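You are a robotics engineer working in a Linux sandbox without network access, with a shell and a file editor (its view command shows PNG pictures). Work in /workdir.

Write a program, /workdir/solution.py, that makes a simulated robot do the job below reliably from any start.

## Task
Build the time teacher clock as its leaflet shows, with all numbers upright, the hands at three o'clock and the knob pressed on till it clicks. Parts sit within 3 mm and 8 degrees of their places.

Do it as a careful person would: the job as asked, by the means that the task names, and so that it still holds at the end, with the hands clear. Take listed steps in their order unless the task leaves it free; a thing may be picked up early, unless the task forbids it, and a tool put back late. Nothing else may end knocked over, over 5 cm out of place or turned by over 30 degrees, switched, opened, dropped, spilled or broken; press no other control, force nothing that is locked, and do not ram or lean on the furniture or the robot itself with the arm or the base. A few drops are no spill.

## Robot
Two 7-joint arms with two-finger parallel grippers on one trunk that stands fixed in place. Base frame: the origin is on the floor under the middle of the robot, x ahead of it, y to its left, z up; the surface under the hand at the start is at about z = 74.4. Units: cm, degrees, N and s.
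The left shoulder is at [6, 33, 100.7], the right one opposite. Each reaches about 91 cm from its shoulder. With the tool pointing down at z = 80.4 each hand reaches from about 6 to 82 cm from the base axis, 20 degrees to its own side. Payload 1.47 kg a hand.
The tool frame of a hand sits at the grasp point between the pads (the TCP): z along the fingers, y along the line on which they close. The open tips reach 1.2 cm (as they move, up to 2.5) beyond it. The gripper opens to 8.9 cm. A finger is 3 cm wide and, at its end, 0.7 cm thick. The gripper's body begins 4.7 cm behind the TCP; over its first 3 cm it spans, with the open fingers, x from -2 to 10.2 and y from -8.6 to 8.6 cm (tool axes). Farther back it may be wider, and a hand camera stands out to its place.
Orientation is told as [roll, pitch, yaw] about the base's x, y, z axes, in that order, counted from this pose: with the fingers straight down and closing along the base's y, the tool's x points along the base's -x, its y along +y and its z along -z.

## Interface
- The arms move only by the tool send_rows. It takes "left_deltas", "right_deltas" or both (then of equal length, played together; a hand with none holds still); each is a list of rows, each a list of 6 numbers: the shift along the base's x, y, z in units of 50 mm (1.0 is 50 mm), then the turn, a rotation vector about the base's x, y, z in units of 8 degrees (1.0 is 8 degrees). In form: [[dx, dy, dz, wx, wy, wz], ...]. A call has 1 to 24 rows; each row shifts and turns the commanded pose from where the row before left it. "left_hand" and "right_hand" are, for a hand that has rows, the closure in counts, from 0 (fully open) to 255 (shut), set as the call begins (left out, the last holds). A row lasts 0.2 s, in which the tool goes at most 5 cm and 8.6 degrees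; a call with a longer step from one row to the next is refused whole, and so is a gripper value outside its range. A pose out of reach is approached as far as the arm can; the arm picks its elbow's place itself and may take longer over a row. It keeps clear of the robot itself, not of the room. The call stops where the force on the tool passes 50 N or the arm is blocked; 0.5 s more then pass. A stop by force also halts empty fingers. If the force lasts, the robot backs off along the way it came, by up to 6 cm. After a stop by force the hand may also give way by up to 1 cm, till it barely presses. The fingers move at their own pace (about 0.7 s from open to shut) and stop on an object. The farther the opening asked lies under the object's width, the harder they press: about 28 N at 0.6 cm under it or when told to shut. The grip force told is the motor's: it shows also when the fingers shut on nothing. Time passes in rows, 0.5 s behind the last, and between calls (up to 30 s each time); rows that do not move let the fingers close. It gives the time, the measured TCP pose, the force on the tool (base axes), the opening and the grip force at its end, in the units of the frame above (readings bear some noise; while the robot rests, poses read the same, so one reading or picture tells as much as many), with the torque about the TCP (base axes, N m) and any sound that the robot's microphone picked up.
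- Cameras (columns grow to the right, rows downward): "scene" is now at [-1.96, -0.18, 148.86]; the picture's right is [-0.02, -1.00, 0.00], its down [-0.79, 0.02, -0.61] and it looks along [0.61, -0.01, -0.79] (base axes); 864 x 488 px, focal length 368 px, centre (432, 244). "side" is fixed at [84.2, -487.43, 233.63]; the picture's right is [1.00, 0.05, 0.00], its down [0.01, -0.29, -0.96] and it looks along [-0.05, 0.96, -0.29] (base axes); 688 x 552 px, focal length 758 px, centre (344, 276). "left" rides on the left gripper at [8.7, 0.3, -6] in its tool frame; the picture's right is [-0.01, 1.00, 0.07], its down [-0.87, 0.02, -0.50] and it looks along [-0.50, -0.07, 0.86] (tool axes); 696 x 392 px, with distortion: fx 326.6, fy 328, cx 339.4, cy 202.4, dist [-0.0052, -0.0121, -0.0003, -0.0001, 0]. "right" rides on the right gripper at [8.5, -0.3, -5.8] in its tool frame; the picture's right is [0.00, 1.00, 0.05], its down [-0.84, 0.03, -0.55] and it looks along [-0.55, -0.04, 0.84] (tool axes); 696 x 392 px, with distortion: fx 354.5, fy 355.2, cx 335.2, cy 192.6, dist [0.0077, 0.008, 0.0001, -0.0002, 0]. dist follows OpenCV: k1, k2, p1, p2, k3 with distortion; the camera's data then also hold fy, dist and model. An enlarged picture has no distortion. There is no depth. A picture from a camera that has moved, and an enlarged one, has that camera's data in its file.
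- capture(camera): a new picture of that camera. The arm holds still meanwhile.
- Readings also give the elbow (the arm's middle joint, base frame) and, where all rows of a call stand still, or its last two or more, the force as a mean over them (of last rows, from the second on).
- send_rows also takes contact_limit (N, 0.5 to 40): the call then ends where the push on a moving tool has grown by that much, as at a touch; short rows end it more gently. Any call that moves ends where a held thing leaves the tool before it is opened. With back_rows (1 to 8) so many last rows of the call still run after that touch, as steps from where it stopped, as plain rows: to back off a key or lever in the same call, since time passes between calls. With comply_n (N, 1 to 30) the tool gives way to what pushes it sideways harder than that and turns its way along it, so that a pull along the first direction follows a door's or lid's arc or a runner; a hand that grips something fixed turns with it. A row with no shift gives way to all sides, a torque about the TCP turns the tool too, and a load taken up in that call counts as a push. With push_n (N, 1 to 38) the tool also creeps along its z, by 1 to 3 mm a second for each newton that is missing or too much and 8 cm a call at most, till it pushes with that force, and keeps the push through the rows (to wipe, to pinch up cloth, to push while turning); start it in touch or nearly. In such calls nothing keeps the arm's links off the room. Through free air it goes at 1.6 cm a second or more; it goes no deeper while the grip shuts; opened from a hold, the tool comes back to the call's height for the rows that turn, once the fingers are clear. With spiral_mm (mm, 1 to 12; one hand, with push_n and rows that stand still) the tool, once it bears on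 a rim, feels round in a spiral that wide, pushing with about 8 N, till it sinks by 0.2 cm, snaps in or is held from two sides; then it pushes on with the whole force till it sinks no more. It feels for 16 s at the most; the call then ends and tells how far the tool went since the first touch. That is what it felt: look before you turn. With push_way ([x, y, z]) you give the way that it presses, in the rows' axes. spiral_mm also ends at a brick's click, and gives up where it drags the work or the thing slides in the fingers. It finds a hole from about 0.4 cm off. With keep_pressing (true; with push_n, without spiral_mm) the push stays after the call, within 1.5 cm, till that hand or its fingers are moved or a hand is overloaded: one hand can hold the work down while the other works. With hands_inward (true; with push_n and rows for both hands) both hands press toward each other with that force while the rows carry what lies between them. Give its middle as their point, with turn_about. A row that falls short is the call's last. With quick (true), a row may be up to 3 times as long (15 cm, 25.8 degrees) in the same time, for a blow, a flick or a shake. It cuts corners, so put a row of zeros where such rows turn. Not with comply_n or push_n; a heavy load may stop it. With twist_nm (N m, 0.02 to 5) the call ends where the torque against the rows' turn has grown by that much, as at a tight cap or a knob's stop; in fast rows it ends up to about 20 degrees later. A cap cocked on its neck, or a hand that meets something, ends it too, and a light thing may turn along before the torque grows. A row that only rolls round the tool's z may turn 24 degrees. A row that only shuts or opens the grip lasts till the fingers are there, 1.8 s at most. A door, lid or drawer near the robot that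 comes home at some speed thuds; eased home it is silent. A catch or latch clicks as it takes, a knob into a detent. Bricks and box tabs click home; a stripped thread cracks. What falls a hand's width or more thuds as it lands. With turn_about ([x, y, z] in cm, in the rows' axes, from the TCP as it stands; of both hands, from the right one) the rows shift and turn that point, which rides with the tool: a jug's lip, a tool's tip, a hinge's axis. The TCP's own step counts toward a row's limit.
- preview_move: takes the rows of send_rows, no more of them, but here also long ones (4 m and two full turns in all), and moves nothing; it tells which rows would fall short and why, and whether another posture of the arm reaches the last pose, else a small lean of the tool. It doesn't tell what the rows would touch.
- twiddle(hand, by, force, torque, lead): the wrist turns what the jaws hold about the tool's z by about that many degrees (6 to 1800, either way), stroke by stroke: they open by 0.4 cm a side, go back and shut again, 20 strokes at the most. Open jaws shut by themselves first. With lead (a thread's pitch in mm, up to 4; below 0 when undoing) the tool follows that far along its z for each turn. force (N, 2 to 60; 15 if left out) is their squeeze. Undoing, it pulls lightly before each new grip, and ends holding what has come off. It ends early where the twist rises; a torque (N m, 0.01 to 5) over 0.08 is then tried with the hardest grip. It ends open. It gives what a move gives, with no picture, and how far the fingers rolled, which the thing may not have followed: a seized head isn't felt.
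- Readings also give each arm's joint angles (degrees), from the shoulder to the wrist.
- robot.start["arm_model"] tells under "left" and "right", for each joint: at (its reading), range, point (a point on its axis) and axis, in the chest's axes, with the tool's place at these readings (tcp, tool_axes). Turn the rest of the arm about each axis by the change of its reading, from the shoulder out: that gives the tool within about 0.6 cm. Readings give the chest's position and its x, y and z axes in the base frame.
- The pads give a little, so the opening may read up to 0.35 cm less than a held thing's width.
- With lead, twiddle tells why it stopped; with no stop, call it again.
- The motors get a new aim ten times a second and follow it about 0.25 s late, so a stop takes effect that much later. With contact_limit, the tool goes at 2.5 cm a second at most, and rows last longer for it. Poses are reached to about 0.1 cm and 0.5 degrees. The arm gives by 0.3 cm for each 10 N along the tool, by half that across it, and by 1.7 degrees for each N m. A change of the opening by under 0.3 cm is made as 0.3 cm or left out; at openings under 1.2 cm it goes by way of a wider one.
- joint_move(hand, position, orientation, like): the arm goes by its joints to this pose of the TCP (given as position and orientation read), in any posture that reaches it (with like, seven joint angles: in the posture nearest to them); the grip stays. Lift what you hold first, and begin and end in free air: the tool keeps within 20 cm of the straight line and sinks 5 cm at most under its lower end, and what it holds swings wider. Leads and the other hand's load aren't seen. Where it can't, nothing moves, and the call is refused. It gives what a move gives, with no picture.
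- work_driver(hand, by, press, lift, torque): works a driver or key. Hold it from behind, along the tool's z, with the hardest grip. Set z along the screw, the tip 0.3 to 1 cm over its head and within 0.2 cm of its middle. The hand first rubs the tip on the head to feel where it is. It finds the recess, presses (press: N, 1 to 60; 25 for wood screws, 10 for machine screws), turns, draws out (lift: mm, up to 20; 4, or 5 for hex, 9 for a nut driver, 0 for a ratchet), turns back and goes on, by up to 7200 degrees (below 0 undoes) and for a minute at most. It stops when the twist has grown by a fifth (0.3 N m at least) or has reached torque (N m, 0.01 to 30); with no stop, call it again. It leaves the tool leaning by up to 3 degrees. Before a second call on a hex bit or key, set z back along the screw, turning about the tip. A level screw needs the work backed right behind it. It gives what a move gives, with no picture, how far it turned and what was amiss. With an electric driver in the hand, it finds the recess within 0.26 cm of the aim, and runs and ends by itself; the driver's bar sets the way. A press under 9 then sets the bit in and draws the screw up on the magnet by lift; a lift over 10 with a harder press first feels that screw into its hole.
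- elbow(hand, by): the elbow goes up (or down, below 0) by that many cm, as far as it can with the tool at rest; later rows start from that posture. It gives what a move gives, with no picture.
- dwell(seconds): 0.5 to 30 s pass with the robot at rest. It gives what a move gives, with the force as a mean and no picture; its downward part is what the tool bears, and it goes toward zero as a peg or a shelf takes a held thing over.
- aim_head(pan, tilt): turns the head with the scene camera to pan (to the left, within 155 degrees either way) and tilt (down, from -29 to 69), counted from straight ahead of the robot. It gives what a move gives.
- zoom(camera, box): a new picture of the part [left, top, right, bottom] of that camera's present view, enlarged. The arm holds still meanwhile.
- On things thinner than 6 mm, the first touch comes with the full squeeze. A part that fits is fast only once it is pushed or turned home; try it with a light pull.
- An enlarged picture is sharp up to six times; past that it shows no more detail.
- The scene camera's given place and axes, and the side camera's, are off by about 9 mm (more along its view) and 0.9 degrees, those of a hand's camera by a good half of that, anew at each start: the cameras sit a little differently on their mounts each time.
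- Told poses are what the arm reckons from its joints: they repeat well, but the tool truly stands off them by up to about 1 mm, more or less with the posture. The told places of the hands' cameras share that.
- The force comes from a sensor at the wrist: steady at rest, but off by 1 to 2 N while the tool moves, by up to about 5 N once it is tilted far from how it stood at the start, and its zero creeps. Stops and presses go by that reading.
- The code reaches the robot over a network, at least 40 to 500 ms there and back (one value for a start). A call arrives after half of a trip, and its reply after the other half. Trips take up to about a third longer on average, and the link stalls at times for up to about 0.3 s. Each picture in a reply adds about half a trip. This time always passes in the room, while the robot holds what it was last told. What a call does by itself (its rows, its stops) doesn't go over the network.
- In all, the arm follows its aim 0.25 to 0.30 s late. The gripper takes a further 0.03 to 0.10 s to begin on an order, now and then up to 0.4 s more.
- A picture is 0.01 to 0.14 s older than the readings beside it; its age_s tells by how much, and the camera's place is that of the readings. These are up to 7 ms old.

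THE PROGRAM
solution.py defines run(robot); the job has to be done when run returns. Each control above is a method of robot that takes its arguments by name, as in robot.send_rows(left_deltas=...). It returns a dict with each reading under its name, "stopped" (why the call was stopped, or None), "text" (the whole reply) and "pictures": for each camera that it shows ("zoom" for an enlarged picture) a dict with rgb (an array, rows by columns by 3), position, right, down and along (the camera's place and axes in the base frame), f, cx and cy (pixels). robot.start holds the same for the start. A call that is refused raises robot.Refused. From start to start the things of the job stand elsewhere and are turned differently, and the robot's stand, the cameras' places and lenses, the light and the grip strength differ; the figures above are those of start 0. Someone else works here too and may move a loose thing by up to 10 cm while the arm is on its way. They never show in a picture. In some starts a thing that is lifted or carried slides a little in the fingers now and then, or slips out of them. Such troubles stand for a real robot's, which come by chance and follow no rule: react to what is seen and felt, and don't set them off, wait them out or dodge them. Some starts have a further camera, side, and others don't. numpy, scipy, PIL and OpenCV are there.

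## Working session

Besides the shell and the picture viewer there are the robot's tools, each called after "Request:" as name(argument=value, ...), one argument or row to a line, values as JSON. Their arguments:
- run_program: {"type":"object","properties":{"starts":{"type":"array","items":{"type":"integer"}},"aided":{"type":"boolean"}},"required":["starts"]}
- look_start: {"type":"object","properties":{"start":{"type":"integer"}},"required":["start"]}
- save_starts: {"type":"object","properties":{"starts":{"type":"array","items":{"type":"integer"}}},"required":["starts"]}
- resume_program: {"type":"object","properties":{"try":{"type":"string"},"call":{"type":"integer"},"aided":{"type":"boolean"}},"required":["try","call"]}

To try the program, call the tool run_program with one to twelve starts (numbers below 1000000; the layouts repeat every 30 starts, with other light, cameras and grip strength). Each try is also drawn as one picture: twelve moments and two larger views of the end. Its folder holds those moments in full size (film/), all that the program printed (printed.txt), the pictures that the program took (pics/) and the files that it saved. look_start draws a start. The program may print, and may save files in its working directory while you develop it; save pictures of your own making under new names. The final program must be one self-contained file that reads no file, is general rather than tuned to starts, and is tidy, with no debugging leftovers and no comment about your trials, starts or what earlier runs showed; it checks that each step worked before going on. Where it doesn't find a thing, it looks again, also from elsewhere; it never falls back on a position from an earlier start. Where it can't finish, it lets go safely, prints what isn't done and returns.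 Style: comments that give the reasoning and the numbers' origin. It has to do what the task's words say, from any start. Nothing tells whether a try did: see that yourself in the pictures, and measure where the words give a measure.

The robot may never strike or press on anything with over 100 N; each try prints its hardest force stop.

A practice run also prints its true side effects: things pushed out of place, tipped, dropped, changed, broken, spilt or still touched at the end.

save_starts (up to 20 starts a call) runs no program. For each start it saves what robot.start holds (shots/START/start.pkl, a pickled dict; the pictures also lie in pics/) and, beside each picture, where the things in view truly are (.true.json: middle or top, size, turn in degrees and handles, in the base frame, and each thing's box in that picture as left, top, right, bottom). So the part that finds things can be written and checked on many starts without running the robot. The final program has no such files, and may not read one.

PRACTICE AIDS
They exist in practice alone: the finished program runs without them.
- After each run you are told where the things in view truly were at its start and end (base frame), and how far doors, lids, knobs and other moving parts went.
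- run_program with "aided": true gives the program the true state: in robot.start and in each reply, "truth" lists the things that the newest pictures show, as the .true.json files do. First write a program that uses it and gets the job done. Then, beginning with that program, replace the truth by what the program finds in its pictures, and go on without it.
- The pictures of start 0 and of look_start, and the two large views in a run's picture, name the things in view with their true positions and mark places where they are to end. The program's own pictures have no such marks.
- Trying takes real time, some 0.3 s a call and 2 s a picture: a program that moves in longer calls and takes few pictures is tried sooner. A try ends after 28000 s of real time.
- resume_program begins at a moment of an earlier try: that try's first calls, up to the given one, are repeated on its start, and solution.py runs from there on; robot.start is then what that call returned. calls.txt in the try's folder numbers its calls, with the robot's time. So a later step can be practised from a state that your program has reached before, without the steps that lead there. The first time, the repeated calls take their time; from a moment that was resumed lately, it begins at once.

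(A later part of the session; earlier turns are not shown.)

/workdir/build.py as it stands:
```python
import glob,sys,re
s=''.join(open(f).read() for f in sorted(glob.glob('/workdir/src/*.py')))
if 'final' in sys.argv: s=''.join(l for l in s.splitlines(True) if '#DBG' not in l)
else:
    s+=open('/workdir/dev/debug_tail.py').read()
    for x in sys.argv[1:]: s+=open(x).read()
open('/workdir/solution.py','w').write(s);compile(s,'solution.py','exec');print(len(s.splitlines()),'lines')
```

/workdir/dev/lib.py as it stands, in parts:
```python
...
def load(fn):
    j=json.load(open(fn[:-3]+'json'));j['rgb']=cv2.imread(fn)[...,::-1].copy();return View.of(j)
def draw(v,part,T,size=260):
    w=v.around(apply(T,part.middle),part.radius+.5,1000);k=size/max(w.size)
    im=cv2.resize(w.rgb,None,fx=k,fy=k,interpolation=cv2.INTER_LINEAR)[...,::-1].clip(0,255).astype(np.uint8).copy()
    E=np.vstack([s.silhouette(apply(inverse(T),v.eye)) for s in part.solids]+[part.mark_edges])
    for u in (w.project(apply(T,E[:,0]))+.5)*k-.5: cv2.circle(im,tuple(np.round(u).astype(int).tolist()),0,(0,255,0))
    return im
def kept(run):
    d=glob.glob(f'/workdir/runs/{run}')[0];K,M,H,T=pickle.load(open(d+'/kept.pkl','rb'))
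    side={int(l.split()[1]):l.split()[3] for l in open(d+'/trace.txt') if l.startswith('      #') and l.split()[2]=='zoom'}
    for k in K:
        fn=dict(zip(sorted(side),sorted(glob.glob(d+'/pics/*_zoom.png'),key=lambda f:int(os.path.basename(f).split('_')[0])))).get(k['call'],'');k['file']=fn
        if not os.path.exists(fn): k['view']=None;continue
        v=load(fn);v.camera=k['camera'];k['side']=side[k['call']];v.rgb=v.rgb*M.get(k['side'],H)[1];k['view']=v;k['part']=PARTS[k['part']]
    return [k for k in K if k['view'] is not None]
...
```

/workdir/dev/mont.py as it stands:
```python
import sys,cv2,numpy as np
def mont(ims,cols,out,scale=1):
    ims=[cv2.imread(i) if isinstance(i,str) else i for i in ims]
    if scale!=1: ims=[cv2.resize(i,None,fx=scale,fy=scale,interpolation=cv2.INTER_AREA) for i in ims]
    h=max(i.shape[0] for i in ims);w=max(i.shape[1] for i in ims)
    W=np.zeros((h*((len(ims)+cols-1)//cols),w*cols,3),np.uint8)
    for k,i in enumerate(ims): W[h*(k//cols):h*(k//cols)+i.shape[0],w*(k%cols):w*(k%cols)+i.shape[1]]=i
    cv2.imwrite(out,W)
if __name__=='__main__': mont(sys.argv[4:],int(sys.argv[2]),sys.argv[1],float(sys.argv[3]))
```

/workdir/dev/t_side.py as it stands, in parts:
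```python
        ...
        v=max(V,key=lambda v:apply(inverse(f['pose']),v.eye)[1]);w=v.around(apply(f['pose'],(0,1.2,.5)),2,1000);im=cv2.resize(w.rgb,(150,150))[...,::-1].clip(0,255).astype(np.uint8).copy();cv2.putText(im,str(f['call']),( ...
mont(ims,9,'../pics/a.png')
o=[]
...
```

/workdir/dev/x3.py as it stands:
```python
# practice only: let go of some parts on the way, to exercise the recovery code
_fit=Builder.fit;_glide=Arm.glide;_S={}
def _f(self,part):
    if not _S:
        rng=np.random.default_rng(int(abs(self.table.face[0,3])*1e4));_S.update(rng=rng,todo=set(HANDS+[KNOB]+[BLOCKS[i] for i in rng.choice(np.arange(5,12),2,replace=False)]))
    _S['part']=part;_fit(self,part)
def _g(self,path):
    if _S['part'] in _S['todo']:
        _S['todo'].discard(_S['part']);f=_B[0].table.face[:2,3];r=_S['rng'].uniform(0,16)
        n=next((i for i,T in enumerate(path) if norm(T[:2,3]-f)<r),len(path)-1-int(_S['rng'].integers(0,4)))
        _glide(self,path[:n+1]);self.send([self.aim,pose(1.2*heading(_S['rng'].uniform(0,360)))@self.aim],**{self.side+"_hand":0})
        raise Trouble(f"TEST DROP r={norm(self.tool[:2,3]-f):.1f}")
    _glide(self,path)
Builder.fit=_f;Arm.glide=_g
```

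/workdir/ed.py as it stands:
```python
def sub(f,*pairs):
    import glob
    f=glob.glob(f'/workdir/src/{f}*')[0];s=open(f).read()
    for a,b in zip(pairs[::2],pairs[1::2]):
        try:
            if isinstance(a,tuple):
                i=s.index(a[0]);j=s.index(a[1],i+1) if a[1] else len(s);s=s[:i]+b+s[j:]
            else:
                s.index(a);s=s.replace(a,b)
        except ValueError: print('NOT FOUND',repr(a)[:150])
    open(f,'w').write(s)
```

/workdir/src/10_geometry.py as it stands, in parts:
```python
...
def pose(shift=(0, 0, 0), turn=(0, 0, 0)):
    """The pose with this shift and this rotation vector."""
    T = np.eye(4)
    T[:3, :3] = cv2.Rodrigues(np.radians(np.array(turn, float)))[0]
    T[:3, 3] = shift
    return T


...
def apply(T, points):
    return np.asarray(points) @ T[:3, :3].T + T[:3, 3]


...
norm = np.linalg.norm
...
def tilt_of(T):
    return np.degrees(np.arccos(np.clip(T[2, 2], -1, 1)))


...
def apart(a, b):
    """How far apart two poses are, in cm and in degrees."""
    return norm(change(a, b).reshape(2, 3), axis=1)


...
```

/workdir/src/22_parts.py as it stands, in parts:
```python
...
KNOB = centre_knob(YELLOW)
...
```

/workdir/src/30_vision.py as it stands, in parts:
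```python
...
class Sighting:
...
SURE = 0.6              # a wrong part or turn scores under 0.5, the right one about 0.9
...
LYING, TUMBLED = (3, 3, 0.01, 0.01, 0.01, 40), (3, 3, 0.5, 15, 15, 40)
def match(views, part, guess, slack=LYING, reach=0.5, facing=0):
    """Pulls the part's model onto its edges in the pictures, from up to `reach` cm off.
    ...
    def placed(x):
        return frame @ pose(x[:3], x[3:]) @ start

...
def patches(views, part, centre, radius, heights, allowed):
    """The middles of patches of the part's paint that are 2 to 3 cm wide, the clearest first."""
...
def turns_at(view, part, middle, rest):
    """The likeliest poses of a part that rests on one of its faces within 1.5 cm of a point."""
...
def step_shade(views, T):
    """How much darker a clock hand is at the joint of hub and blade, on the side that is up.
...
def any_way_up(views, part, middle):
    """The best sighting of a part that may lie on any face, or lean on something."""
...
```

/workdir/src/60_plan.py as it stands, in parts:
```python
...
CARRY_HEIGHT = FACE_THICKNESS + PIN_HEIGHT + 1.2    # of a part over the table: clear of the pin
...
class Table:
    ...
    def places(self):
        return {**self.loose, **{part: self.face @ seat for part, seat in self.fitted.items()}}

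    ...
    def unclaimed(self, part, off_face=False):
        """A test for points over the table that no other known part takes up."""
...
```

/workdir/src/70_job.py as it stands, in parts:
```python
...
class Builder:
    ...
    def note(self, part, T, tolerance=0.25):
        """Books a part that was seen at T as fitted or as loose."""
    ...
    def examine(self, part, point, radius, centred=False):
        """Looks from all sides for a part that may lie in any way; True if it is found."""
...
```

```bash
cd /workdir; python3 dev/sum.py '023_start4[01345]' | grep -E "==|TROUBLE|examine|RESCUE|SWING|FORCE|heard" | sed -E 's/the commanded pose.*//; s/\(\(\[([-0-9]+)[^,]*, ([-0-9]+)[^,]*, ([0-9.]+) ?\]\),/(\1 \2 \3/; s/ cost [^ ]+//; s/examine (long hand|short hand|centre knob|[0-9]+)/ex/' | cut -c1-100
```

```text
== 023_start40
#188 6: TROUBLE TEST DROP r=7.4
#217 6: ex [65. 11.4 76.] .92 (62 10 75.97 0, -125)
#233 6: ex [62.6 10.2 77.1] .91 (62 10 75.97 0, -125)
#321 9: TROUBLE TEST DROP r=5.1
#350 9: ex [64.2 -. 76.] .43 (([63.24, .17, 78.08]), 178, 142)
#350 9: plan left lean 57 [44. -7.] ('RESCUE', '9', 92)
#386 9: ex [43. -6. 75.] .38 (51 3 75.08 6, 90)
#403 9: ex [51.2 3.6 76.2] .48 (51 3 75.22 8, 88)
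#403 9: TROUBLE the 9 has not come to its place
#432 9: ex [43.6 -6.2 76.] .87 (43 -5 75.51 90, 132)
#432 9: plan left lean 57 [43. -6.] ('RESCUE', '9', 4)
#442 9: TROUBLE the left arm was stopped in row 1 (left hand): the held thing left the tool; 
#576 short: TROUBLE TEST DROP r=1.2
#605 short: ex [62.2 1.2 76.] .91 (61 3 78.74 49, 162)
#621 short: ex [60.8 3.3 79.1] .44 (61 3 78.73 51, 34)
#637 short: ex [63.4 3.4 76.] .51 (61 3 78.74 49, -167)
#653 short: ex [60.8 3.3 79.1] .56 (61 3 78.76 54, -38)
#653 short: plan left lean 0 [49. 21.] ('RESCUE', 'short hand', 5)
#686 short: ex [49. 21. 75.] .88 (48 20 73.96 1, -175)
#726 long : TROUBLE TEST DROP r=1.1
#755 long : ex [63.8 3.8 76.] .63 (61 3 79.36 154, 90)
#771 long : ex [61.2 3.6 78.9] .78 (61 3 79.35 154, 91)
#771 long : plan right lean 57 [49. -18.] ('RESCUE', 'long hand', 58)
#807 long : ex [49. -18. 75.] .85 (52 -17 74.98 174, -94)
#823 long : ex [52. -17.7 74.5] .87 (51 -17 74.98 173, -94)
#823 long : plan right lean 57 [49. -18.] ('RESCUE', 'long hand', 72)
#862 long : ex [49. -18. 75.] .91 (52 -15 75.1 91, -153)
#878 long : ex [53. -15.6 75.1] .93 (52 -15 75.11 90, -162)
#903 long : ex [52.5 -14. 74.6] .8 (52 -14 73.94 5, 109)
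#962 centr: TROUBLE TEST DROP r=6.8
#1008 centr: ex [66.2 2. 76.] .52 (65 2 76.16 17, 83)
#1008 centr: plan left lean -15 [49. -12.] ('RESCUE', 'centre knob', 17)
#1043 centr: ex [49. -12. 75.] .84 (49 -12 75.08 88, 55)
#1043 centr: plan right lean -15 [49. -12.] ('RESCUE', 'centre knob', 16)
#1080 centr: ex [49. -12. 75.] .81 (48 -11 73.82 1, 5)
== 023_start41
#232 8: TROUBLE TEST DROP r=11.0
#261 8: ex [65.1 1.4 77.] .83 (62 1 76.67 21, -84)
#277 8: ex [62.7 1.1 77.7] .82 (62 1 76.69 22, -84)
#277 8: plan left lean 0 [49. 3.] ('RESCUE', '8', 7)
#308 8: ex [49. 3. 76.] .91 (49 2 74.96 0, -125)
#360 10: TROUBLE TEST DROP r=14.0
#489 short: TROUBLE TEST DROP r=2.3
#518 short: ex [64.3 -7.2 77.] .86 (63 -6 77.94 178, -26)
#518 short: plan right lean 0 [46. .] ('RESCUE', 'short hand', 178)
#524 short: TROUBLE the right arm was stopped in row 1 (right hand): the force on the tool changed b
#554 short: ex [63.3 -9.4 77.] .87 (63 -6 77.94 179, -26)
#570 short: ex [64. -6.9 77.4] .87 (63 -6 77.93 179, -26)
#570 short: plan right lean 0 [46. .] ('RESCUE', 'short hand', 179)
#602 short: ex [46. . 76.] .96 (([46.04, .02, 75.94]), 179, -25)
#602 short: plan left lean 57 [46. -.] ('RESCUE', 'short hand', 79)
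#637 short: ex [46. . 76.] .81 (45 -4 74.97 3, -15)
#654 short: ex [45.5 -4.1 75.5] .95 (45 -4 74.92 1, -16)
#697 long : TROUBLE TEST DROP r=12.5
#727 long : ex [71.8 -26.4 75.5] .83 (71 -26 74.96 3, 97)
#785 centr: TROUBLE TEST DROP r=8.0
#831 centr: ex [68.7 -1.2 77.] .77 (67 -1 76.83 1, -6)
== 023_start43
#132 4: TROUBLE the right arm was stopped in row 4 (right hand): the held thing left the tool; 
#276 9: TROUBLE TEST DROP r=8.7
#321 10: TROUBLE TEST DROP r=12.2
#353 10: ex [80.5 25.8 76.9] .77 (80 24 76.17 90, 18)
#353 10: plan left lean 57 [58. 30.] ('RESCUE', '10', 3)
#388 10: ex [58. 30. 75.9] .81 (59 29 76.18 90, 84)
#388 10: plan left lean -15 [58. 30.] ('RESCUE', '10', 23)
#423 10: ex [58. 30. 75.9] .89 (58 30 74.95 1, -4)
#506 short: TROUBLE TEST DROP r=10.9
#539 short: ex [62.1 -3.2 76.9] .89 (62 -2 76.11 89, 147)
#539 short: plan right lean 57 [58. -9.] ('RESCUE', 'short hand', 89)
#546 short: TROUBLE the right arm was stopped in row 1 (right hand): the force on the tool changed b
#579 short: ex [62.1 -3.2 76.9] .88 (62 -2 76.1 89, 148)
#579 short: plan right lean 57 [58. -9.] ('RESCUE', 'short hand', 89)
#586 short: TROUBLE the right arm was stopped in row 1 (right hand): the force on the tool changed b
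#619 short: ex [63.9 -4.8 76.9] .85 (62 -2 76.07 88, 155)
#619 short: plan left lean 45 [55. -9.] ('RESCUE', 'short hand', 79)
#653 short: ex [55. -9. 75.9] .95 (54 -10 76.08 90, 51)
#678 short: ex [55.4 -11.2 75.6] .86 (55 -10 74.9 0, 137)
#718 long : TROUBLE TEST DROP r=1.2
#750 long : ex [70.1 11.4 76.9] .78 (66 10 79.44 23, -69)
#766 long : ex [67. 10.8 79.9] .88 (66 10 79.44 23, -68)
#766 long : plan left lean 30 [46. 21.] ('RESCUE', 'long hand', 4)
#805 long : ex [46. 21. 75.9] .78 (46 20 74.95 2, 141)
#841 centr: TROUBLE TEST DROP r=11.6
#890 centr: ex [63.3 20.2 76.9] .71 (62 23 78.04 89, 29)
#906 centr: ex [62.6 22.5 78.1] .81 (62 23 77.98 84, -5)
#906 centr: plan left lean -15 [61. 30.] ('RESCUE', 'centre knob', 13)
#941 centr: ex [61. 30. 75.9] .79 (61 31 76.03 85, 56)
#941 centr: plan left lean -15 [61. 30.] ('RESCUE', 'centre knob', 13)
#980 centr: ex [61. 30. 75.9] .83 (60 30 74.81 1, 43)
== 023_start44
#242 8: TROUBLE TEST DROP r=5.8
#274 8: ex [55.8 9.4 76.2] .44 (55 9 77.97 155, 140)
#274 8: plan left lean 57 [56. 21.] ('RESCUE', '8', 68)
#310 8: ex [55. 21. 75.2] .76 (55 20 75.71 90, -105)
#310 8: plan right lean 57 [43. 6.] ('RESCUE', '8', 6)
#346 8: ex [43. 6. 75.2] .9 (42 6 74.2 0, -45)
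#394 9: TROUBLE the left arm was stopped (left hand): the held thing left the tool; 
#426 9: ex [59. 3. 76.2] .94 (59 3 76.18 0, -44)
#482 11: TROUBLE TEST DROP r=13.4
#515 11: ex [44.6 10. 76.2] .87 (45 8 75.48 90, -10)
#515 11: plan left lean 57 [46. 21.] ('RESCUE', '11', 3)
#550 11: ex [46. 21. 75.2] .92 (46 21 74.19 0, -7)
#616 short: TROUBLE TEST DROP r=5.4
#649 short: ex [63.8 7.6 76.2] .9 (63 7 76.16 2, -167)
#684 long : TROUBLE TEST DROP r=15.3
#717 long : ex [69.8 -10.1 74.7] .71 (69 -10 74.15 1, -140)
#761 centr: TROUBLE TEST DROP r=5.3
#810 centr: ex [63.6 5. 76.2] .81 (64 5 76.01 1, 11)
== 023_start45
#242 8: TROUBLE TEST DROP r=10.5
#274 8: ex [51.2 4.6 75.] .36 (50 4 77.65 94, -108)
#290 8: ex [49.1 4.5 77.6] .75 (50 4 76.56 90, -105)
#290 8: plan right lean -15 [43. 9.] ('RESCUE', '8', 19)
#330 8: ex [43. 9. 74.] .86 (42 9 73.06 0, 90)
#375 9: TROUBLE TEST DROP r=8.6
#407 9: ex [55.6 5. 75.] .86 (56 4 74.66 14, -90)
#407 9: plan right lean 0 [43. 12.] ('RESCUE', '9', 2)
#443 9: ex [43. 12. 74.] .9 (42 12 73.02 0, 141)
#549 short: TROUBLE TEST DROP r=10.3
#581 short: ex [41.2 11.2 75.] .95 (41 11 74.23 90, 103)
#604 short: ex [43. 12. 73.7] .84 (42 11 73.06 1, -167)
#643 long : TROUBLE TEST DROP r=1.2
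#675 long : ex [58.8 -5.4 75.] .91 (56 -5 77.55 22, -97)
#691 long : ex [56.3 -5.3 78.] .33 (60 -6 76.43 135, -118)
#707 long : ex [61.2 -5.6 75.] .34 (61 -5 76.23 19, 92)
#724 long : ex [52. . 74.] .72 (56 -5 77.58 22, -96)
#741 long : ex [56.2 -5.3 78.] .91 (56 -5 77.55 22, -96)
#741 long : plan right lean 0 [40. 12.] ('RESCUE', 'long hand', 7)
#774 long : ex [40. 12. 74.] .89 (39 12 73.03 1, 163)
#817 centr: TROUBLE TEST DROP r=11.6
#866 centr: ex [57.2 -12. 75.] .67 (59 -11 76.24 93, 33)
#866 centr: plan right lean 45 [52. -24.] ('RESCUE', 'centre knob', 18)
#872 centr: plan right lean 45 [52. -24.] ('RESCUE', 'centre knob', 18)
#905 centr: ex [52. -24. 74.] .91 (52 -23 72.92 1, 32)
```

```bash
cd /workdir; cat > /tmp/e.py <<'EOF'
from ed import sub
sub('30',
('''    if part.kind == "block":    # without its numeral''','    elif part is KNOB and marks'),
'''    if part.kind == "block":    # a fallen block may hide its numeral; then it is half known
        fallen = not marks or tilt_of(placed(x)) > 60
        score = max(score ** 0.5 * max(marks, default=0) ** 2, score / 2 * fallen)
''')
sub('60','''    def above(self''','''    def taken(self, part, T):
        """Whether another part is known to be there: a 6 upside down passes for a 9."""
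        return any(norm(apply(place, other.middle) - apply(T, part.middle)) < 1.2
                   for other, place in self.places().items()
                   if other is not part and other.kind == "block")

    def above(self''')
sub('70',
('        for middle in patches(views, part, ground','            if best.score > SURE'),
'''        spots = patches(views, part, ground, radius, heights, table.unclaimed(part))
        for middle in sorted(spots, key=lambda spot: norm(spot - point) > 2.5)[:4]:
            seen = any_way_up(views, part, middle)
            if not table.taken(part, seen.pose):
                best = max(best, seen)
''',
('        blank = part.kind','            self.note(part, best.pose)'),
'''        if best.score > (0.35 if part.kind == "block" and tilt_of(best.pose) > 60 else 0.5):
''')
EOF
PYTHONPATH=. python3 /tmp/e.py; cat > dev/t_tmp.py <<'EOF'
from lib import *
ims=[]
for run,call,rad in (('023_start47',422,3),('023_start47',470,3),('023_start40',386,8),('023_start45',691,3),('023_start40',621,3),('023_start40',1008,3)):
    K=[k for k in kept(run) if k['tag']=='exam' and call-16<k['call']<=call][-4:];V=[k['view'] for k in K];P=K[0]['part'];pt=K[0]['pose'][:3,3]
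    z=pickle.load(open(f'../runs/{run}/kept.pkl','rb'))[3][0]['z']
    sp=patches(V,P,np.r_[pt[:2],z],rad,np.arange(.5,CARRY_HEIGHT,.3),lambda p:np.ones(len(p),bool))
    sp=sorted(sp,key=lambda s:norm(s-pt)>2.5)[:4]
    S=[any_way_up(V,P,m) for m in sp+[pt]];print(run,call,[((m-pt).round(1).tolist(),round(s.score,2),round(tilt_of(s.pose))) for m,s in zip(sp+[pt],S)])
    if call in(422,691,1008): ims+=[draw(v,P,max(S).pose,250) for v in V]
mont(ims,4,'../pics/a.png')
EOF
cd dev; python3 t_tmp.py | sed 's/np.float64//g'
```

```text
023_start47 422 [([-0.4, 0.0, 0.0], (0.47), 90), ([-3.0, -0.6, 4.2], (0.07), 65), ([1.6, -3.0, 4.2], (0.11), 67), ([3.0, 1.2, 4.2], (0.17), 122), ([0.0, 0.0, 0.0], (0.47), 90)]
023_start47 470 [([0.0, 0.0, 0.5], (0.48), 90), ([2.0, -3.0, 4.7], (0.04), 87), ([-2.4, -0.6, 4.7], (0.09), 79), ([3.0, 1.2, 4.7], (0.05), 145), ([0.0, 0.0, 0.0], (0.48), 90)]
023_start40 386 [([0.0, 0.0, 1.6], (0.43), 90), ([1.6, -1.8, -0.5], (0.88), 90), ([-1.0, -2.2, -0.5], (0.88), 90), ([-2.4, 0.2, -0.5], (0.88), 90), ([0.0, 0.0, 0.0], (0.88), 90)]
023_start45 691 [([0.0, 0.0, 0.0], (0.9), 22), ([3.0, -0.2, -1.2], (0.33), 135), ([3.0, -3.0, -4.2], (0.16), 115), ([0.6, -2.8, -3.3], (0.4), 91), ([0.0, 0.0, 0.0], (0.91), 22)]
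023_start40 621 [([0.0, 0.0, -0.1], (0.44), 51), ([0.2, -2.6, -2.2], (0.35), 125), ([-1.6, 3.0, -4.6], (0.22), 89), ([0.0, 0.0, 0.0], (0.54), 130)]
023_start40 1008 [([-1.2, -0.2, 1.5], (0.52), 16), ([3.0, -3.0, 0.9], (0.19), 94), ([-0.8, -3.0, -1.5], (0.28), 14), ([1.0, -1.2, 4.2], (0.27), 73), ([0.0, 0.0, 0.0], (0.51), 94)]
```

View /workdir/pics/a.png

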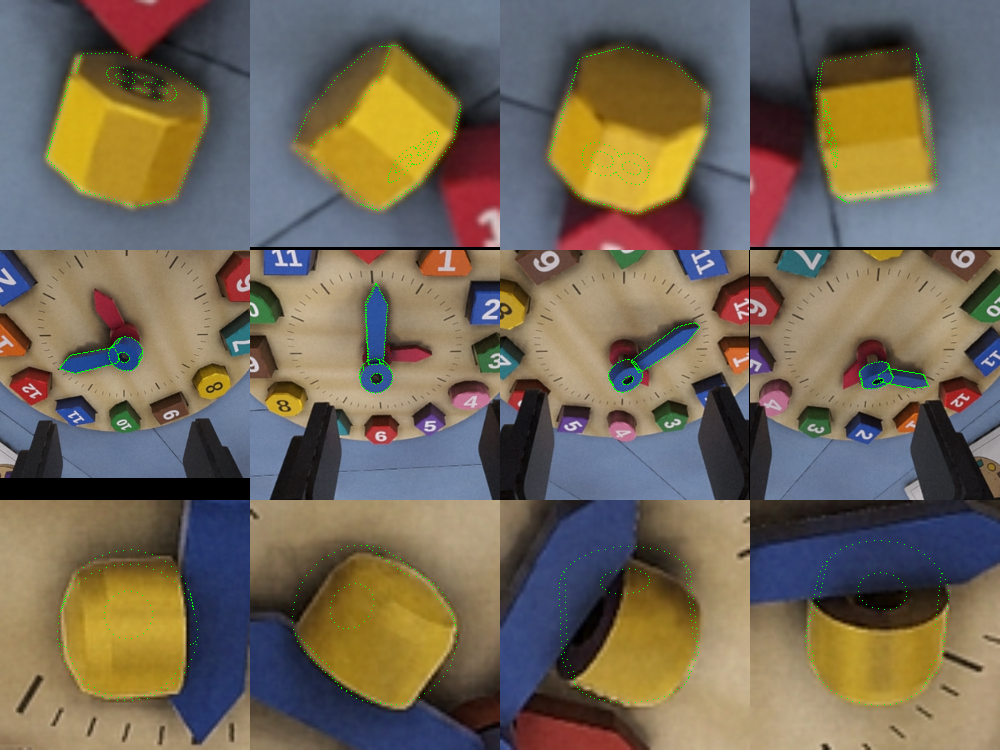

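```bash
cd /workdir; cat > /tmp/e.py <<'EOF'
from ed import sub
sub('30',
'''    elif part is KNOB and marks:    # only the bore tells the knob's ends apart
        score += (max(marks) - 0.6) / 2
''','''    elif part is KNOB and marks:    # the bore tells its ends apart, unless something hides it
        score += (max(*marks, 0.35) - 0.6) / 2
''')
sub('60','''            free = [norm(points[:, :2] - middle[:2], axis=1) > radius for middle, radius in taken]
''','''            free = [(norm(points[:, :2] - middle[:2], axis=1) > radius)
                    | (points[:, 2] > middle[2] + 1.8) for middle, radius in taken]
''')
sub('70','radius, centred=False):','radius, guess=None):',
'''        ground, best = np.r_[point[:2], table.room.z], Sighting(None, 0.0)
        heights = np.arange(0.5, CARRY_HEIGHT, 0.3)
''','''        best = Sighting(None, 0.0) if guess is None else match(views, part, guess, TUMBLED)
        ground, heights = np.r_[point[:2], table.room.z], np.arange(0.5, CARRY_HEIGHT, 0.3)
''',
'if not centred and norm(middle - point) > 2.5:  # it was at the rim, or behind a finger','if guess is None and norm(middle - point) > 2.5:    # it was at the rim of these views',
'self.examine(part, middle, 3, centred=True)','self.examine(part, middle, 3, best.pose)')
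# the guess has to pass the side test too
sub('30',
('def any_way_up',None),
'''def any_way_up(views, part, middle):
    """The best sighting of a part that may lie on any face, or lean on something."""
    best = max(match(views, part, guess, TUMBLED)
               for rest in part.rests for guess in turns_at(views[0], part, middle, rest))
    return right_way_up(views, part, best.pose)


def right_way_up(views, part, T):
    """Outlines repeat around a part and from its other end; the marks tell these poses apart."""
    twins = [T @ pose(part.middle, (0, flip, 0)) @ pose(-part.middle, (0, 0, turn))
             for flip in (0, 180) for turn in range(0, 360, 15 if part.kind == "block" else 360)]
    if part.kind == "hand" and abs(T[2, 2]) > 0.7:
        twins = [twin for twin in twins if (twin[2, 2] > 0) == (step_shade(views, T) > 0.085)]
    return max(match(views, part, twin, TUMBLED) for twin in twins)


''')
sub('70','if guess is None else match(views, part, guess, TUMBLED)','if guess is None else right_way_up(views, part, guess)',
'''        views = []
        for tool in tools:''','''        if not tools:
            return False
        views = []
        for tool in tools:''')
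EOF
PYTHONPATH=. python3 /tmp/e.py; sed -i "s/uniform(0,16)/uniform(0,22)/; s/np.arange(5,12),2/np.arange(0,12),3/" dev/x3.py; python3 build.py dev/x3.py; rm -rf src_v5; cp -r src src_v5
```

```text
2080 lines
```

Request:
run_program(
  starts=[47,39,46,48,63,68],
  aided=true,
)

```text
start 47: the program ran to its end; ended at 1408 s after 948 calls; force stops 0; side effects: none; picture: runs/024_start47/film.png
truly, at the start (base frame, cm): wooden clock face middle [63.7, 5.8, 76.1], turned -77.0 degrees; number one block middle [57.9, -21.0, 74.6], turned 74.0 degrees; number two block middle [53.9, 19.7, 74.6], turned 102.0 degrees; number three block middle [74.6, -13.7, 74.6], turned 7.0 degrees; number four block middle [56.3, 36.8, 74.6], turned 87.0 degrees; number five block middle [60.9, 28.3, 74.6], turned -161.0 degrees; number six block middle [56.2, -16.8, 74.6], turned -144.0 degrees; number seven block middle [37.9, -21.4, 74.6], turned 15.0 degrees; number eight block middle [70.1, -26.1, 74.6], turned -30.0 degrees; number nine block middle [61.9, -12.0, 74.6], turned 106.0 degrees; number ten block middle [42.8, 10.9, 74.6], turned 40.0 degrees; number eleven block middle [65.9, 22.6, 74.6], turned 109.0 degrees; number twelve block middle [46.2, 25.8, 74.6], turned -111.0 degrees; short clock hand middle [42.0, 34.4, 74.0], turned 79.0 degrees; long clock hand middle [67.5, -38.7, 74.0], turned -134.0 degrees; centre knob middle [36.7, 4.6, 74.4], turned -17.0 degrees
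truly, at the end (base frame, cm): wooden clock face middle [63.7, 5.8, 76.1], turned -77.0 degrees; number one block middle [73.3, 3.0, 75.8], turned -77.0 degrees; number two block middle [70.4, -1.3, 75.8], turned -77.0 degrees; number three block middle [66.1, -3.7, 75.8], turned -77.0 degrees; number four block middle [60.8, -3.6, 75.8], turned -77.0 degrees; number five block middle [56.6, -0.9, 75.8], turned -77.0 degrees; number six block middle [54.2, 3.6, 75.8], turned -77.0 degrees; number seven block middle [54.3, 8.6, 75.8], turned -77.0 degrees; number eight block middle [57.0, 12.9, 75.8], turned -77.0 degrees; number nine block middle [61.5, 15.3, 75.8], turned -77.0 degrees; number ten block middle [66.7, 15.2, 75.8], turned -77.0 degrees; number eleven block middle [70.9, 12.5, 75.8], turned -77.0 degrees; number twelve block middle [73.1, 7.9, 75.8], turned -77.0 degrees; short clock hand middle [64.1, 4.1, 76.0], turned -167.0 degrees; long clock hand middle [66.4, 6.4, 76.9], turned -77.0 degrees; centre knob middle [63.7, 5.8, 78.5], turned -114.0 degrees
The clock is built: all parts are seen in their places and the knob has clicked.
cpu 157 calls 948

start 39: the program ran to its end; ended at 1147 s after 754 calls; force stops 0; side effects: none; picture: runs/024_start39/film.png
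truly, at the start (base frame, cm): wooden clock face middle [63.1, -12.8, 77.0], turned -82.0 degrees; number one block middle [44.7, -17.6, 75.5], turned 128.0 degrees; number two block middle [74.8, 5.5, 75.5], turned 144.0 degrees; number three block middle [53.2, -31.0, 75.5], turned 76.0 degrees; number four block middle [46.9, -9.4, 75.5], turned 6.0 degrees; number five block middle [63.9, 16.5, 75.5], turned -153.0 degrees; number six block middle [40.0, -32.7, 75.5], turned -44.0 degrees; number seven block middle [60.5, -38.1, 75.5], turned -167.0 degrees; number eight block middle [65.6, 3.4, 75.5], turned 163.0 degrees; number nine block middle [76.3, 10.1, 75.5], turned 98.0 degrees; number ten block middle [68.6, -28.8, 75.5], turned 71.0 degrees; number eleven block middle [64.2, 11.4, 75.5], turned 158.0 degrees; number twelve block middle [68.1, -38.9, 75.5], turned 8.0 degrees; short clock hand middle [42.2, -41.4, 74.9], turned -115.0 degrees; long clock hand middle [63.0, 27.7, 74.9], turned -124.0 degrees; centre knob middle [57.6, 3.5, 75.4], turned -140.0 degrees
truly, at the end (base frame, cm): wooden clock face middle [63.1, -12.8, 77.0], turned -82.0 degrees; number one block middle [72.5, -16.5, 76.7], turned -83.0 degrees; number two block middle [69.2, -20.6, 76.7], turned -82.0 degrees; number three block middle [64.7, -22.5, 76.7], turned -83.0 degrees; number four block middle [59.5, -21.9, 76.7], turned -82.0 degrees; number five block middle [55.5, -18.8, 76.7], turned -83.0 degrees; number six block middle [53.5, -14.2, 76.7], turned -82.0 degrees; number seven block middle [54.1, -9.1, 76.7], turned -82.0 degrees; number eight block middle [57.1, -5.1, 76.7], turned -82.0 degrees; number nine block middle [61.9, -3.1, 76.7], turned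 -82.0 degrees; number ten block middle [66.9, -3.7, 76.7], turned -83.0 degrees; number eleven block middle [70.9, -6.8, 76.7], turned -83.0 degrees; number twelve block middle [72.7, -11.5, 76.7], turned -82.0 degrees; short clock hand middle [63.4, -14.6, 76.9], turned -173.0 degrees; long clock hand middle [65.9, -12.4, 77.9], turned -82.0 degrees; centre knob middle [63.1, -12.8, 79.5], turned 82.0 degrees
The clock is built: all parts are seen in their places and the knob has clicked.
cpu 141 calls 754

start 46: the program ran to its end; ended at 2099 s after 1206 calls; force stops 0; side effects: none; picture: runs/024_start46/film.png
truly, at the start (base frame, cm): wooden clock face middle [40.0, -10.4, 76.0], turned -169.0 degrees; number one block middle [70.8, 29.0, 74.5], turned -122.0 degrees; number two block middle [39.3, -38.2, 74.5], turned -148.0 degrees; number three block middle [67.4, -14.6, 74.5], turned -11.0 degrees; number four block middle [69.4, 9.3, 74.5], turned 20.0 degrees; number five block middle [49.7, -45.9, 74.5], turned 61.0 degrees; number six block middle [47.8, -25.9, 74.5], turned -142.0 degrees; number seven block middle [61.6, -30.9, 74.5], turned -170.0 degrees; number eight block middle [59.4, 20.7, 74.5], turned -26.0 degrees; number nine block middle [70.2, -24.1, 74.5], turned 149.0 degrees; number ten block middle [76.1, 15.8, 74.5], turned 65.0 degrees; number eleven block middle [45.0, 16.5, 74.5], turned -144.0 degrees; number twelve block middle [64.9, 21.2, 74.5], turned -161.0 degrees; short clock hand middle [50.9, 24.9, 73.9], turned -142.0 degrees; long clock hand middle [53.4, -37.9, 73.9], turned 144.0 degrees; centre knob middle [37.0, 19.5, 74.3], turned -54.0 degrees
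truly, at the end (base frame, cm): wooden clock face middle [40.0, -10.4, 76.0], turned -169.0 degrees; number one block middle [37.0, -19.9, 75.7], turned -169.0 degrees; number two block middle [32.7, -16.9, 75.7], turned -169.0 degrees; number three block middle [30.5, -12.6, 75.7], turned -169.0 degrees; number four block middle [30.8, -7.3, 75.7], turned -168.0 degrees; number five block middle [33.5, -3.0, 75.7], turned -169.0 degrees; number six block middle [38.1, -0.7, 75.7], turned -168.0 degrees; number seven block middle [43.2, -1.0, 75.7], turned -168.0 degrees; number eight block middle [47.4, -3.9, 75.7], turned -169.0 degrees; number nine block middle [49.7, -8.4, 75.7], turned -169.0 degrees; number ten block middle [49.4, -13.6, 75.7], turned -169.0 degrees; number eleven block middle [46.6, -17.8, 75.7], turned -169.0 degrees; number twelve block middle [42.0, -19.8, 75.7], turned -168.0 degrees; short clock hand middle [38.3, -10.6, 75.9], turned 98.0 degrees; long clock hand middle [40.6, -13.1, 76.8], turned -169.0 degrees; centre knob middle [40.0, -10.4, 78.4], turned 67.0 degrees
The clock is built: all parts are seen in their places and the knob has clicked.
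cpu 181 calls 1206

start 48: the program ran to its end; ended at 4 s after 9 calls; force stops 0; side effects: none; picture: runs/024_start48/film.png
truly, at the start (base frame, cm): wooden clock face middle [58.2, 5.2, 77.4], turned -172.0 degrees; number one block middle [59.5, 36.2, 75.9], turned -156.0 degrees; number two block middle [80.7, 32.8, 75.9], turned -177.0 degrees; number three block middle [55.3, 44.6, 75.9], turned 109.0 degrees; number four block middle [58.0, -27.8, 75.9], turned 124.0 degrees; number five block middle [53.7, -18.8, 75.9], turned -7.0 degrees; number six block middle [41.5, -31.2, 75.9], turned 85.0 degrees; number seven block middle [55.5, 26.0, 75.9], turned -100.0 degrees; number eight block middle [76.2, 22.3, 75.9], turned 44.0 degrees; number nine block middle [48.9, -12.7, 75.9], turned -96.0 degrees; number ten block middle [83.8, 20.2, 75.9], turned 78.0 degrees; number eleven block middle [67.8, -34.6, 75.9], turned 94.0 degrees; number twelve block middle [40.3, 35.9, 75.9], turned 137.0 degrees; short clock hand middle [52.9, -43.1, 75.3], turned 60.0 degrees; long clock hand middle [63.8, 31.0, 75.3], turned -50.0 degrees; centre knob middle [58.8, -18.6, 75.8], turned -32.0 degrees
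truly, at the end (base frame, cm): wooden clock face middle [58.2, 5.2, 77.4], turned -172.0 degrees; number one block middle [59.5, 36.2, 75.9], turned -156.0 degrees; number two block middle [80.7, 32.8, 75.9], turned -177.0 degrees; number three block middle [55.3, 44.6, 75.9], turned 109.0 degrees; number four block middle [58.0, -27.8, 75.9], turned 124.0 degrees; number five block middle [53.7, -18.8, 75.9], turned -7.0 degrees; number six block middle [41.5, -31.2, 75.9], turned 85.0 degrees; number seven block middle [55.5, 26.0, 75.9], turned -100.0 degrees; number eight block middle [76.2, 22.3, 75.9], turned 44.0 degrees; number nine block middle [48.9, -12.7, 75.9], turned -96.0 degrees; number ten block middle [83.8, 20.2, 75.9], turned 78.0 degrees; number eleven block middle [67.8, -34.6, 75.9], turned 94.0 degrees; number twelve block middle [40.3, 35.9, 75.9], turned 137.0 degrees; short clock hand middle [52.9, -43.1, 75.3], turned 60.0 degrees; long clock hand middle [63.8, 31.0, 75.3], turned -50.0 degrees; centre knob middle [58.8, -18.6, 75.8], turned -32.0 degrees
Not finished: aim_head was refused: no such method. Not in place: number 1 block, number 2 block, number 3 block, number 4 block, number 5 block, number 6 block, number 7 block, number 8 block, number 9 block, number 10 block, number 11 block, number 12 block, short hand, long hand, centre knob. The knob has not clicked.
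cpu 0 calls 9

start 63: the program ran to its end; ended at 1113 s after 784 calls; force stops 0; side effects: none; picture: runs/024_start63/film.png
truly, at the start (base frame, cm): wooden clock face middle [68.0, 3.2, 76.0], turned -110.0 degrees; number one block middle [73.5, 27.6, 74.5], turned -68.0 degrees; number two block middle [67.1, 42.0, 74.5], turned -86.0 degrees; number three block middle [55.9, -25.1, 74.5], turned 145.0 degrees; number four block middle [70.0, 35.8, 74.5], turned -127.0 degrees; number five block middle [57.5, 31.5, 74.5], turned -127.0 degrees; number six block middle [73.4, -37.2, 74.5], turned 65.0 degrees; number seven block middle [57.6, -13.7, 74.5], turned 161.0 degrees; number eight block middle [46.4, 18.0, 74.5], turned -60.0 degrees; number nine block middle [45.4, -3.8, 74.5], turned -177.0 degrees; number ten block middle [36.4, 21.6, 74.5], turned 77.0 degrees; number eleven block middle [75.0, -24.8, 74.5], turned -168.0 degrees; number twelve block middle [72.6, -13.1, 74.5], turned 70.0 degrees; short clock hand middle [60.6, -33.5, 73.9], turned -157.0 degrees; long clock hand middle [50.2, 35.3, 73.9], turned 20.0 degrees; centre knob middle [80.9, 34.8, 74.4], turned -69.0 degrees
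truly, at the end (base frame, cm): wooden clock face middle [68.0, 3.2, 76.0], turned -110.0 degrees; number one block middle [74.5, -4.5, 75.7], turned -111.0 degrees; number two block middle [69.8, -6.5, 75.7], turned -110.0 degrees; number three block middle [64.9, -6.1, 75.7], turned -111.0 degrees; number four block middle [60.5, -3.1, 75.7], turned -110.0 degrees; number five block middle [58.4, 1.5, 75.7], turned -110.0 degrees; number six block middle [58.9, 6.6, 75.7], turned -110.0 degrees; number seven block middle [61.8, 10.7, 75.7], turned -110.0 degrees; number eight block middle [66.3, 12.8, 75.7], turned -110.0 degrees; number nine block middle [71.4, 12.4, 75.7], turned -111.0 degrees; number ten block middle [75.6, 9.4, 75.7], turned -110.0 degrees; number eleven block middle [77.7, 4.9, 75.7], turned -109.0 degrees; number twelve block middle [77.1, -0.1, 75.7], turned -110.0 degrees; short clock hand middle [67.1, 1.8, 75.9], turned 147.0 degrees; long clock hand middle [50.2, 35.3, 73.9], turned 20.0 degrees; centre knob middle [80.9, 34.8, 74.4], turned -69.0 degrees
Not finished: the fingers cannot swing the short hand. Not in place: long hand, centre knob. The knob has not clicked.
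cpu 70 calls 784

start 68: the program ran to its end; ended at 1354 s after 913 calls; force stops 0; side effects: none; picture: runs/024_start68/film.png
truly, at the start (base frame, cm): wooden clock face middle [68.7, 4.0, 77.3], turned -76.0 degrees; number one block middle [47.9, 12.5, 75.8], turned 165.0 degrees; number two block middle [59.9, 30.9, 75.8], turned 117.0 degrees; number three block middle [49.2, 16.8, 75.8], turned 170.0 degrees; number four block middle [76.8, -18.7, 75.8], turned -1.0 degrees; number five block middle [55.4, -35.1, 75.8], turned -91.0 degrees; number six block middle [51.1, 36.6, 75.8], turned -132.0 degrees; number seven block middle [90.9, 20.2, 75.8], turned 125.0 degrees; number eight block middle [79.4, -28.8, 75.8], turned -19.0 degrees; number nine block middle [56.8, -14.9, 75.8], turned -50.0 degrees; number ten block middle [60.8, 46.2, 75.8], turned -4.0 degrees; number eleven block middle [83.0, 32.7, 75.8], turned -170.0 degrees; number twelve block middle [45.5, -13.8, 75.8], turned -47.0 degrees; short clock hand middle [64.4, -31.0, 75.2], turned 118.0 degrees; long clock hand middle [74.4, 31.2, 75.2], turned -141.0 degrees; centre knob middle [71.7, -15.4, 75.7], turned 163.0 degrees
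truly, at the end (base frame, cm): wooden clock face middle [68.7, 4.0, 77.3], turned -76.0 degrees; number one block middle [78.4, 1.3, 77.0], turned -77.0 degrees; number two block middle [75.4, -3.1, 77.0], turned -76.0 degrees; number three block middle [71.2, -5.5, 77.0], turned -77.0 degrees; number four block middle [66.0, -5.5, 77.0], turned -76.0 degrees; number five block middle [61.5, -2.8, 77.0], turned -76.0 degrees; number six block middle [59.1, 1.7, 77.0], turned -76.0 degrees; number seven block middle [59.3, 6.7, 77.0], turned -76.0 degrees; number eight block middle [61.8, 11.1, 77.0], turned -76.0 degrees; number nine block middle [66.4, 13.5, 77.0], turned -76.0 degrees; number ten block middle [71.3, 13.5, 77.0], turned -76.0 degrees; number eleven block middle [75.8, 10.8, 77.0], turned -76.0 degrees; number twelve block middle [78.0, 6.3, 77.0], turned -76.0 degrees; short clock hand middle [69.1, 2.3, 77.2], turned -167.0 degrees; long clock hand middle [71.3, 4.6, 78.2], turned -76.0 degrees; centre knob middle [68.7, 4.0, 79.7], turned 119.0 degrees
The clock is built: all parts are seen in their places and the knob has clicked.
cpu 150 calls 913
```

```bash
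cd /workdir; ls; ls src dev; wc -l src/*; ls runs | tail -20
```

```text
build.py
data
dev
ed.py
pics
runs
shots
solution.py
src
src_v1
src_v2
src_v3
src_v4
src_v5
start0
tr.sh
dev:
base0.py
debug_tail.py
drops.py
lib.py
m0.py
m1.py
m2.py
m3.py
m4.py
mont.py
p0.py
pic.py
show.py
stitch.py
sum.py
t1.py
t2.py
t3.py
t4.py
t5.py
t6.py
t_close.py
t_col.py
t_col2.py
t_jaw.py
t_plan.py
t_side.py
t_sv.py
t_tmp.py
x1.py
x2.py
x3.py

src:
10_geometry.py
20_parts_head.py
21_numerals.py
22_parts.py
30_vision.py
40_face.py
50_robot.py
60_plan.py
70_job.py
90_main.py
   145 src/10_geometry.py
    16 src/20_parts_head.py
    41 src/21_numerals.py
   151 src/22_parts.py
   314 src/30_vision.py
   177 src/40_face.py
   271 src/50_robot.py
   310 src/60_plan.py
   586 src/70_job.py
    14 src/90_main.py
  2025 total
021_start37
021_start38
022_start12
022_start30
022_start32
022_start35
022_start38
022_start49
023_start40
023_start41
023_start43
023_start44
023_start45
023_start47
024_start39
024_start46
024_start47
024_start48
024_start63
024_start68
```

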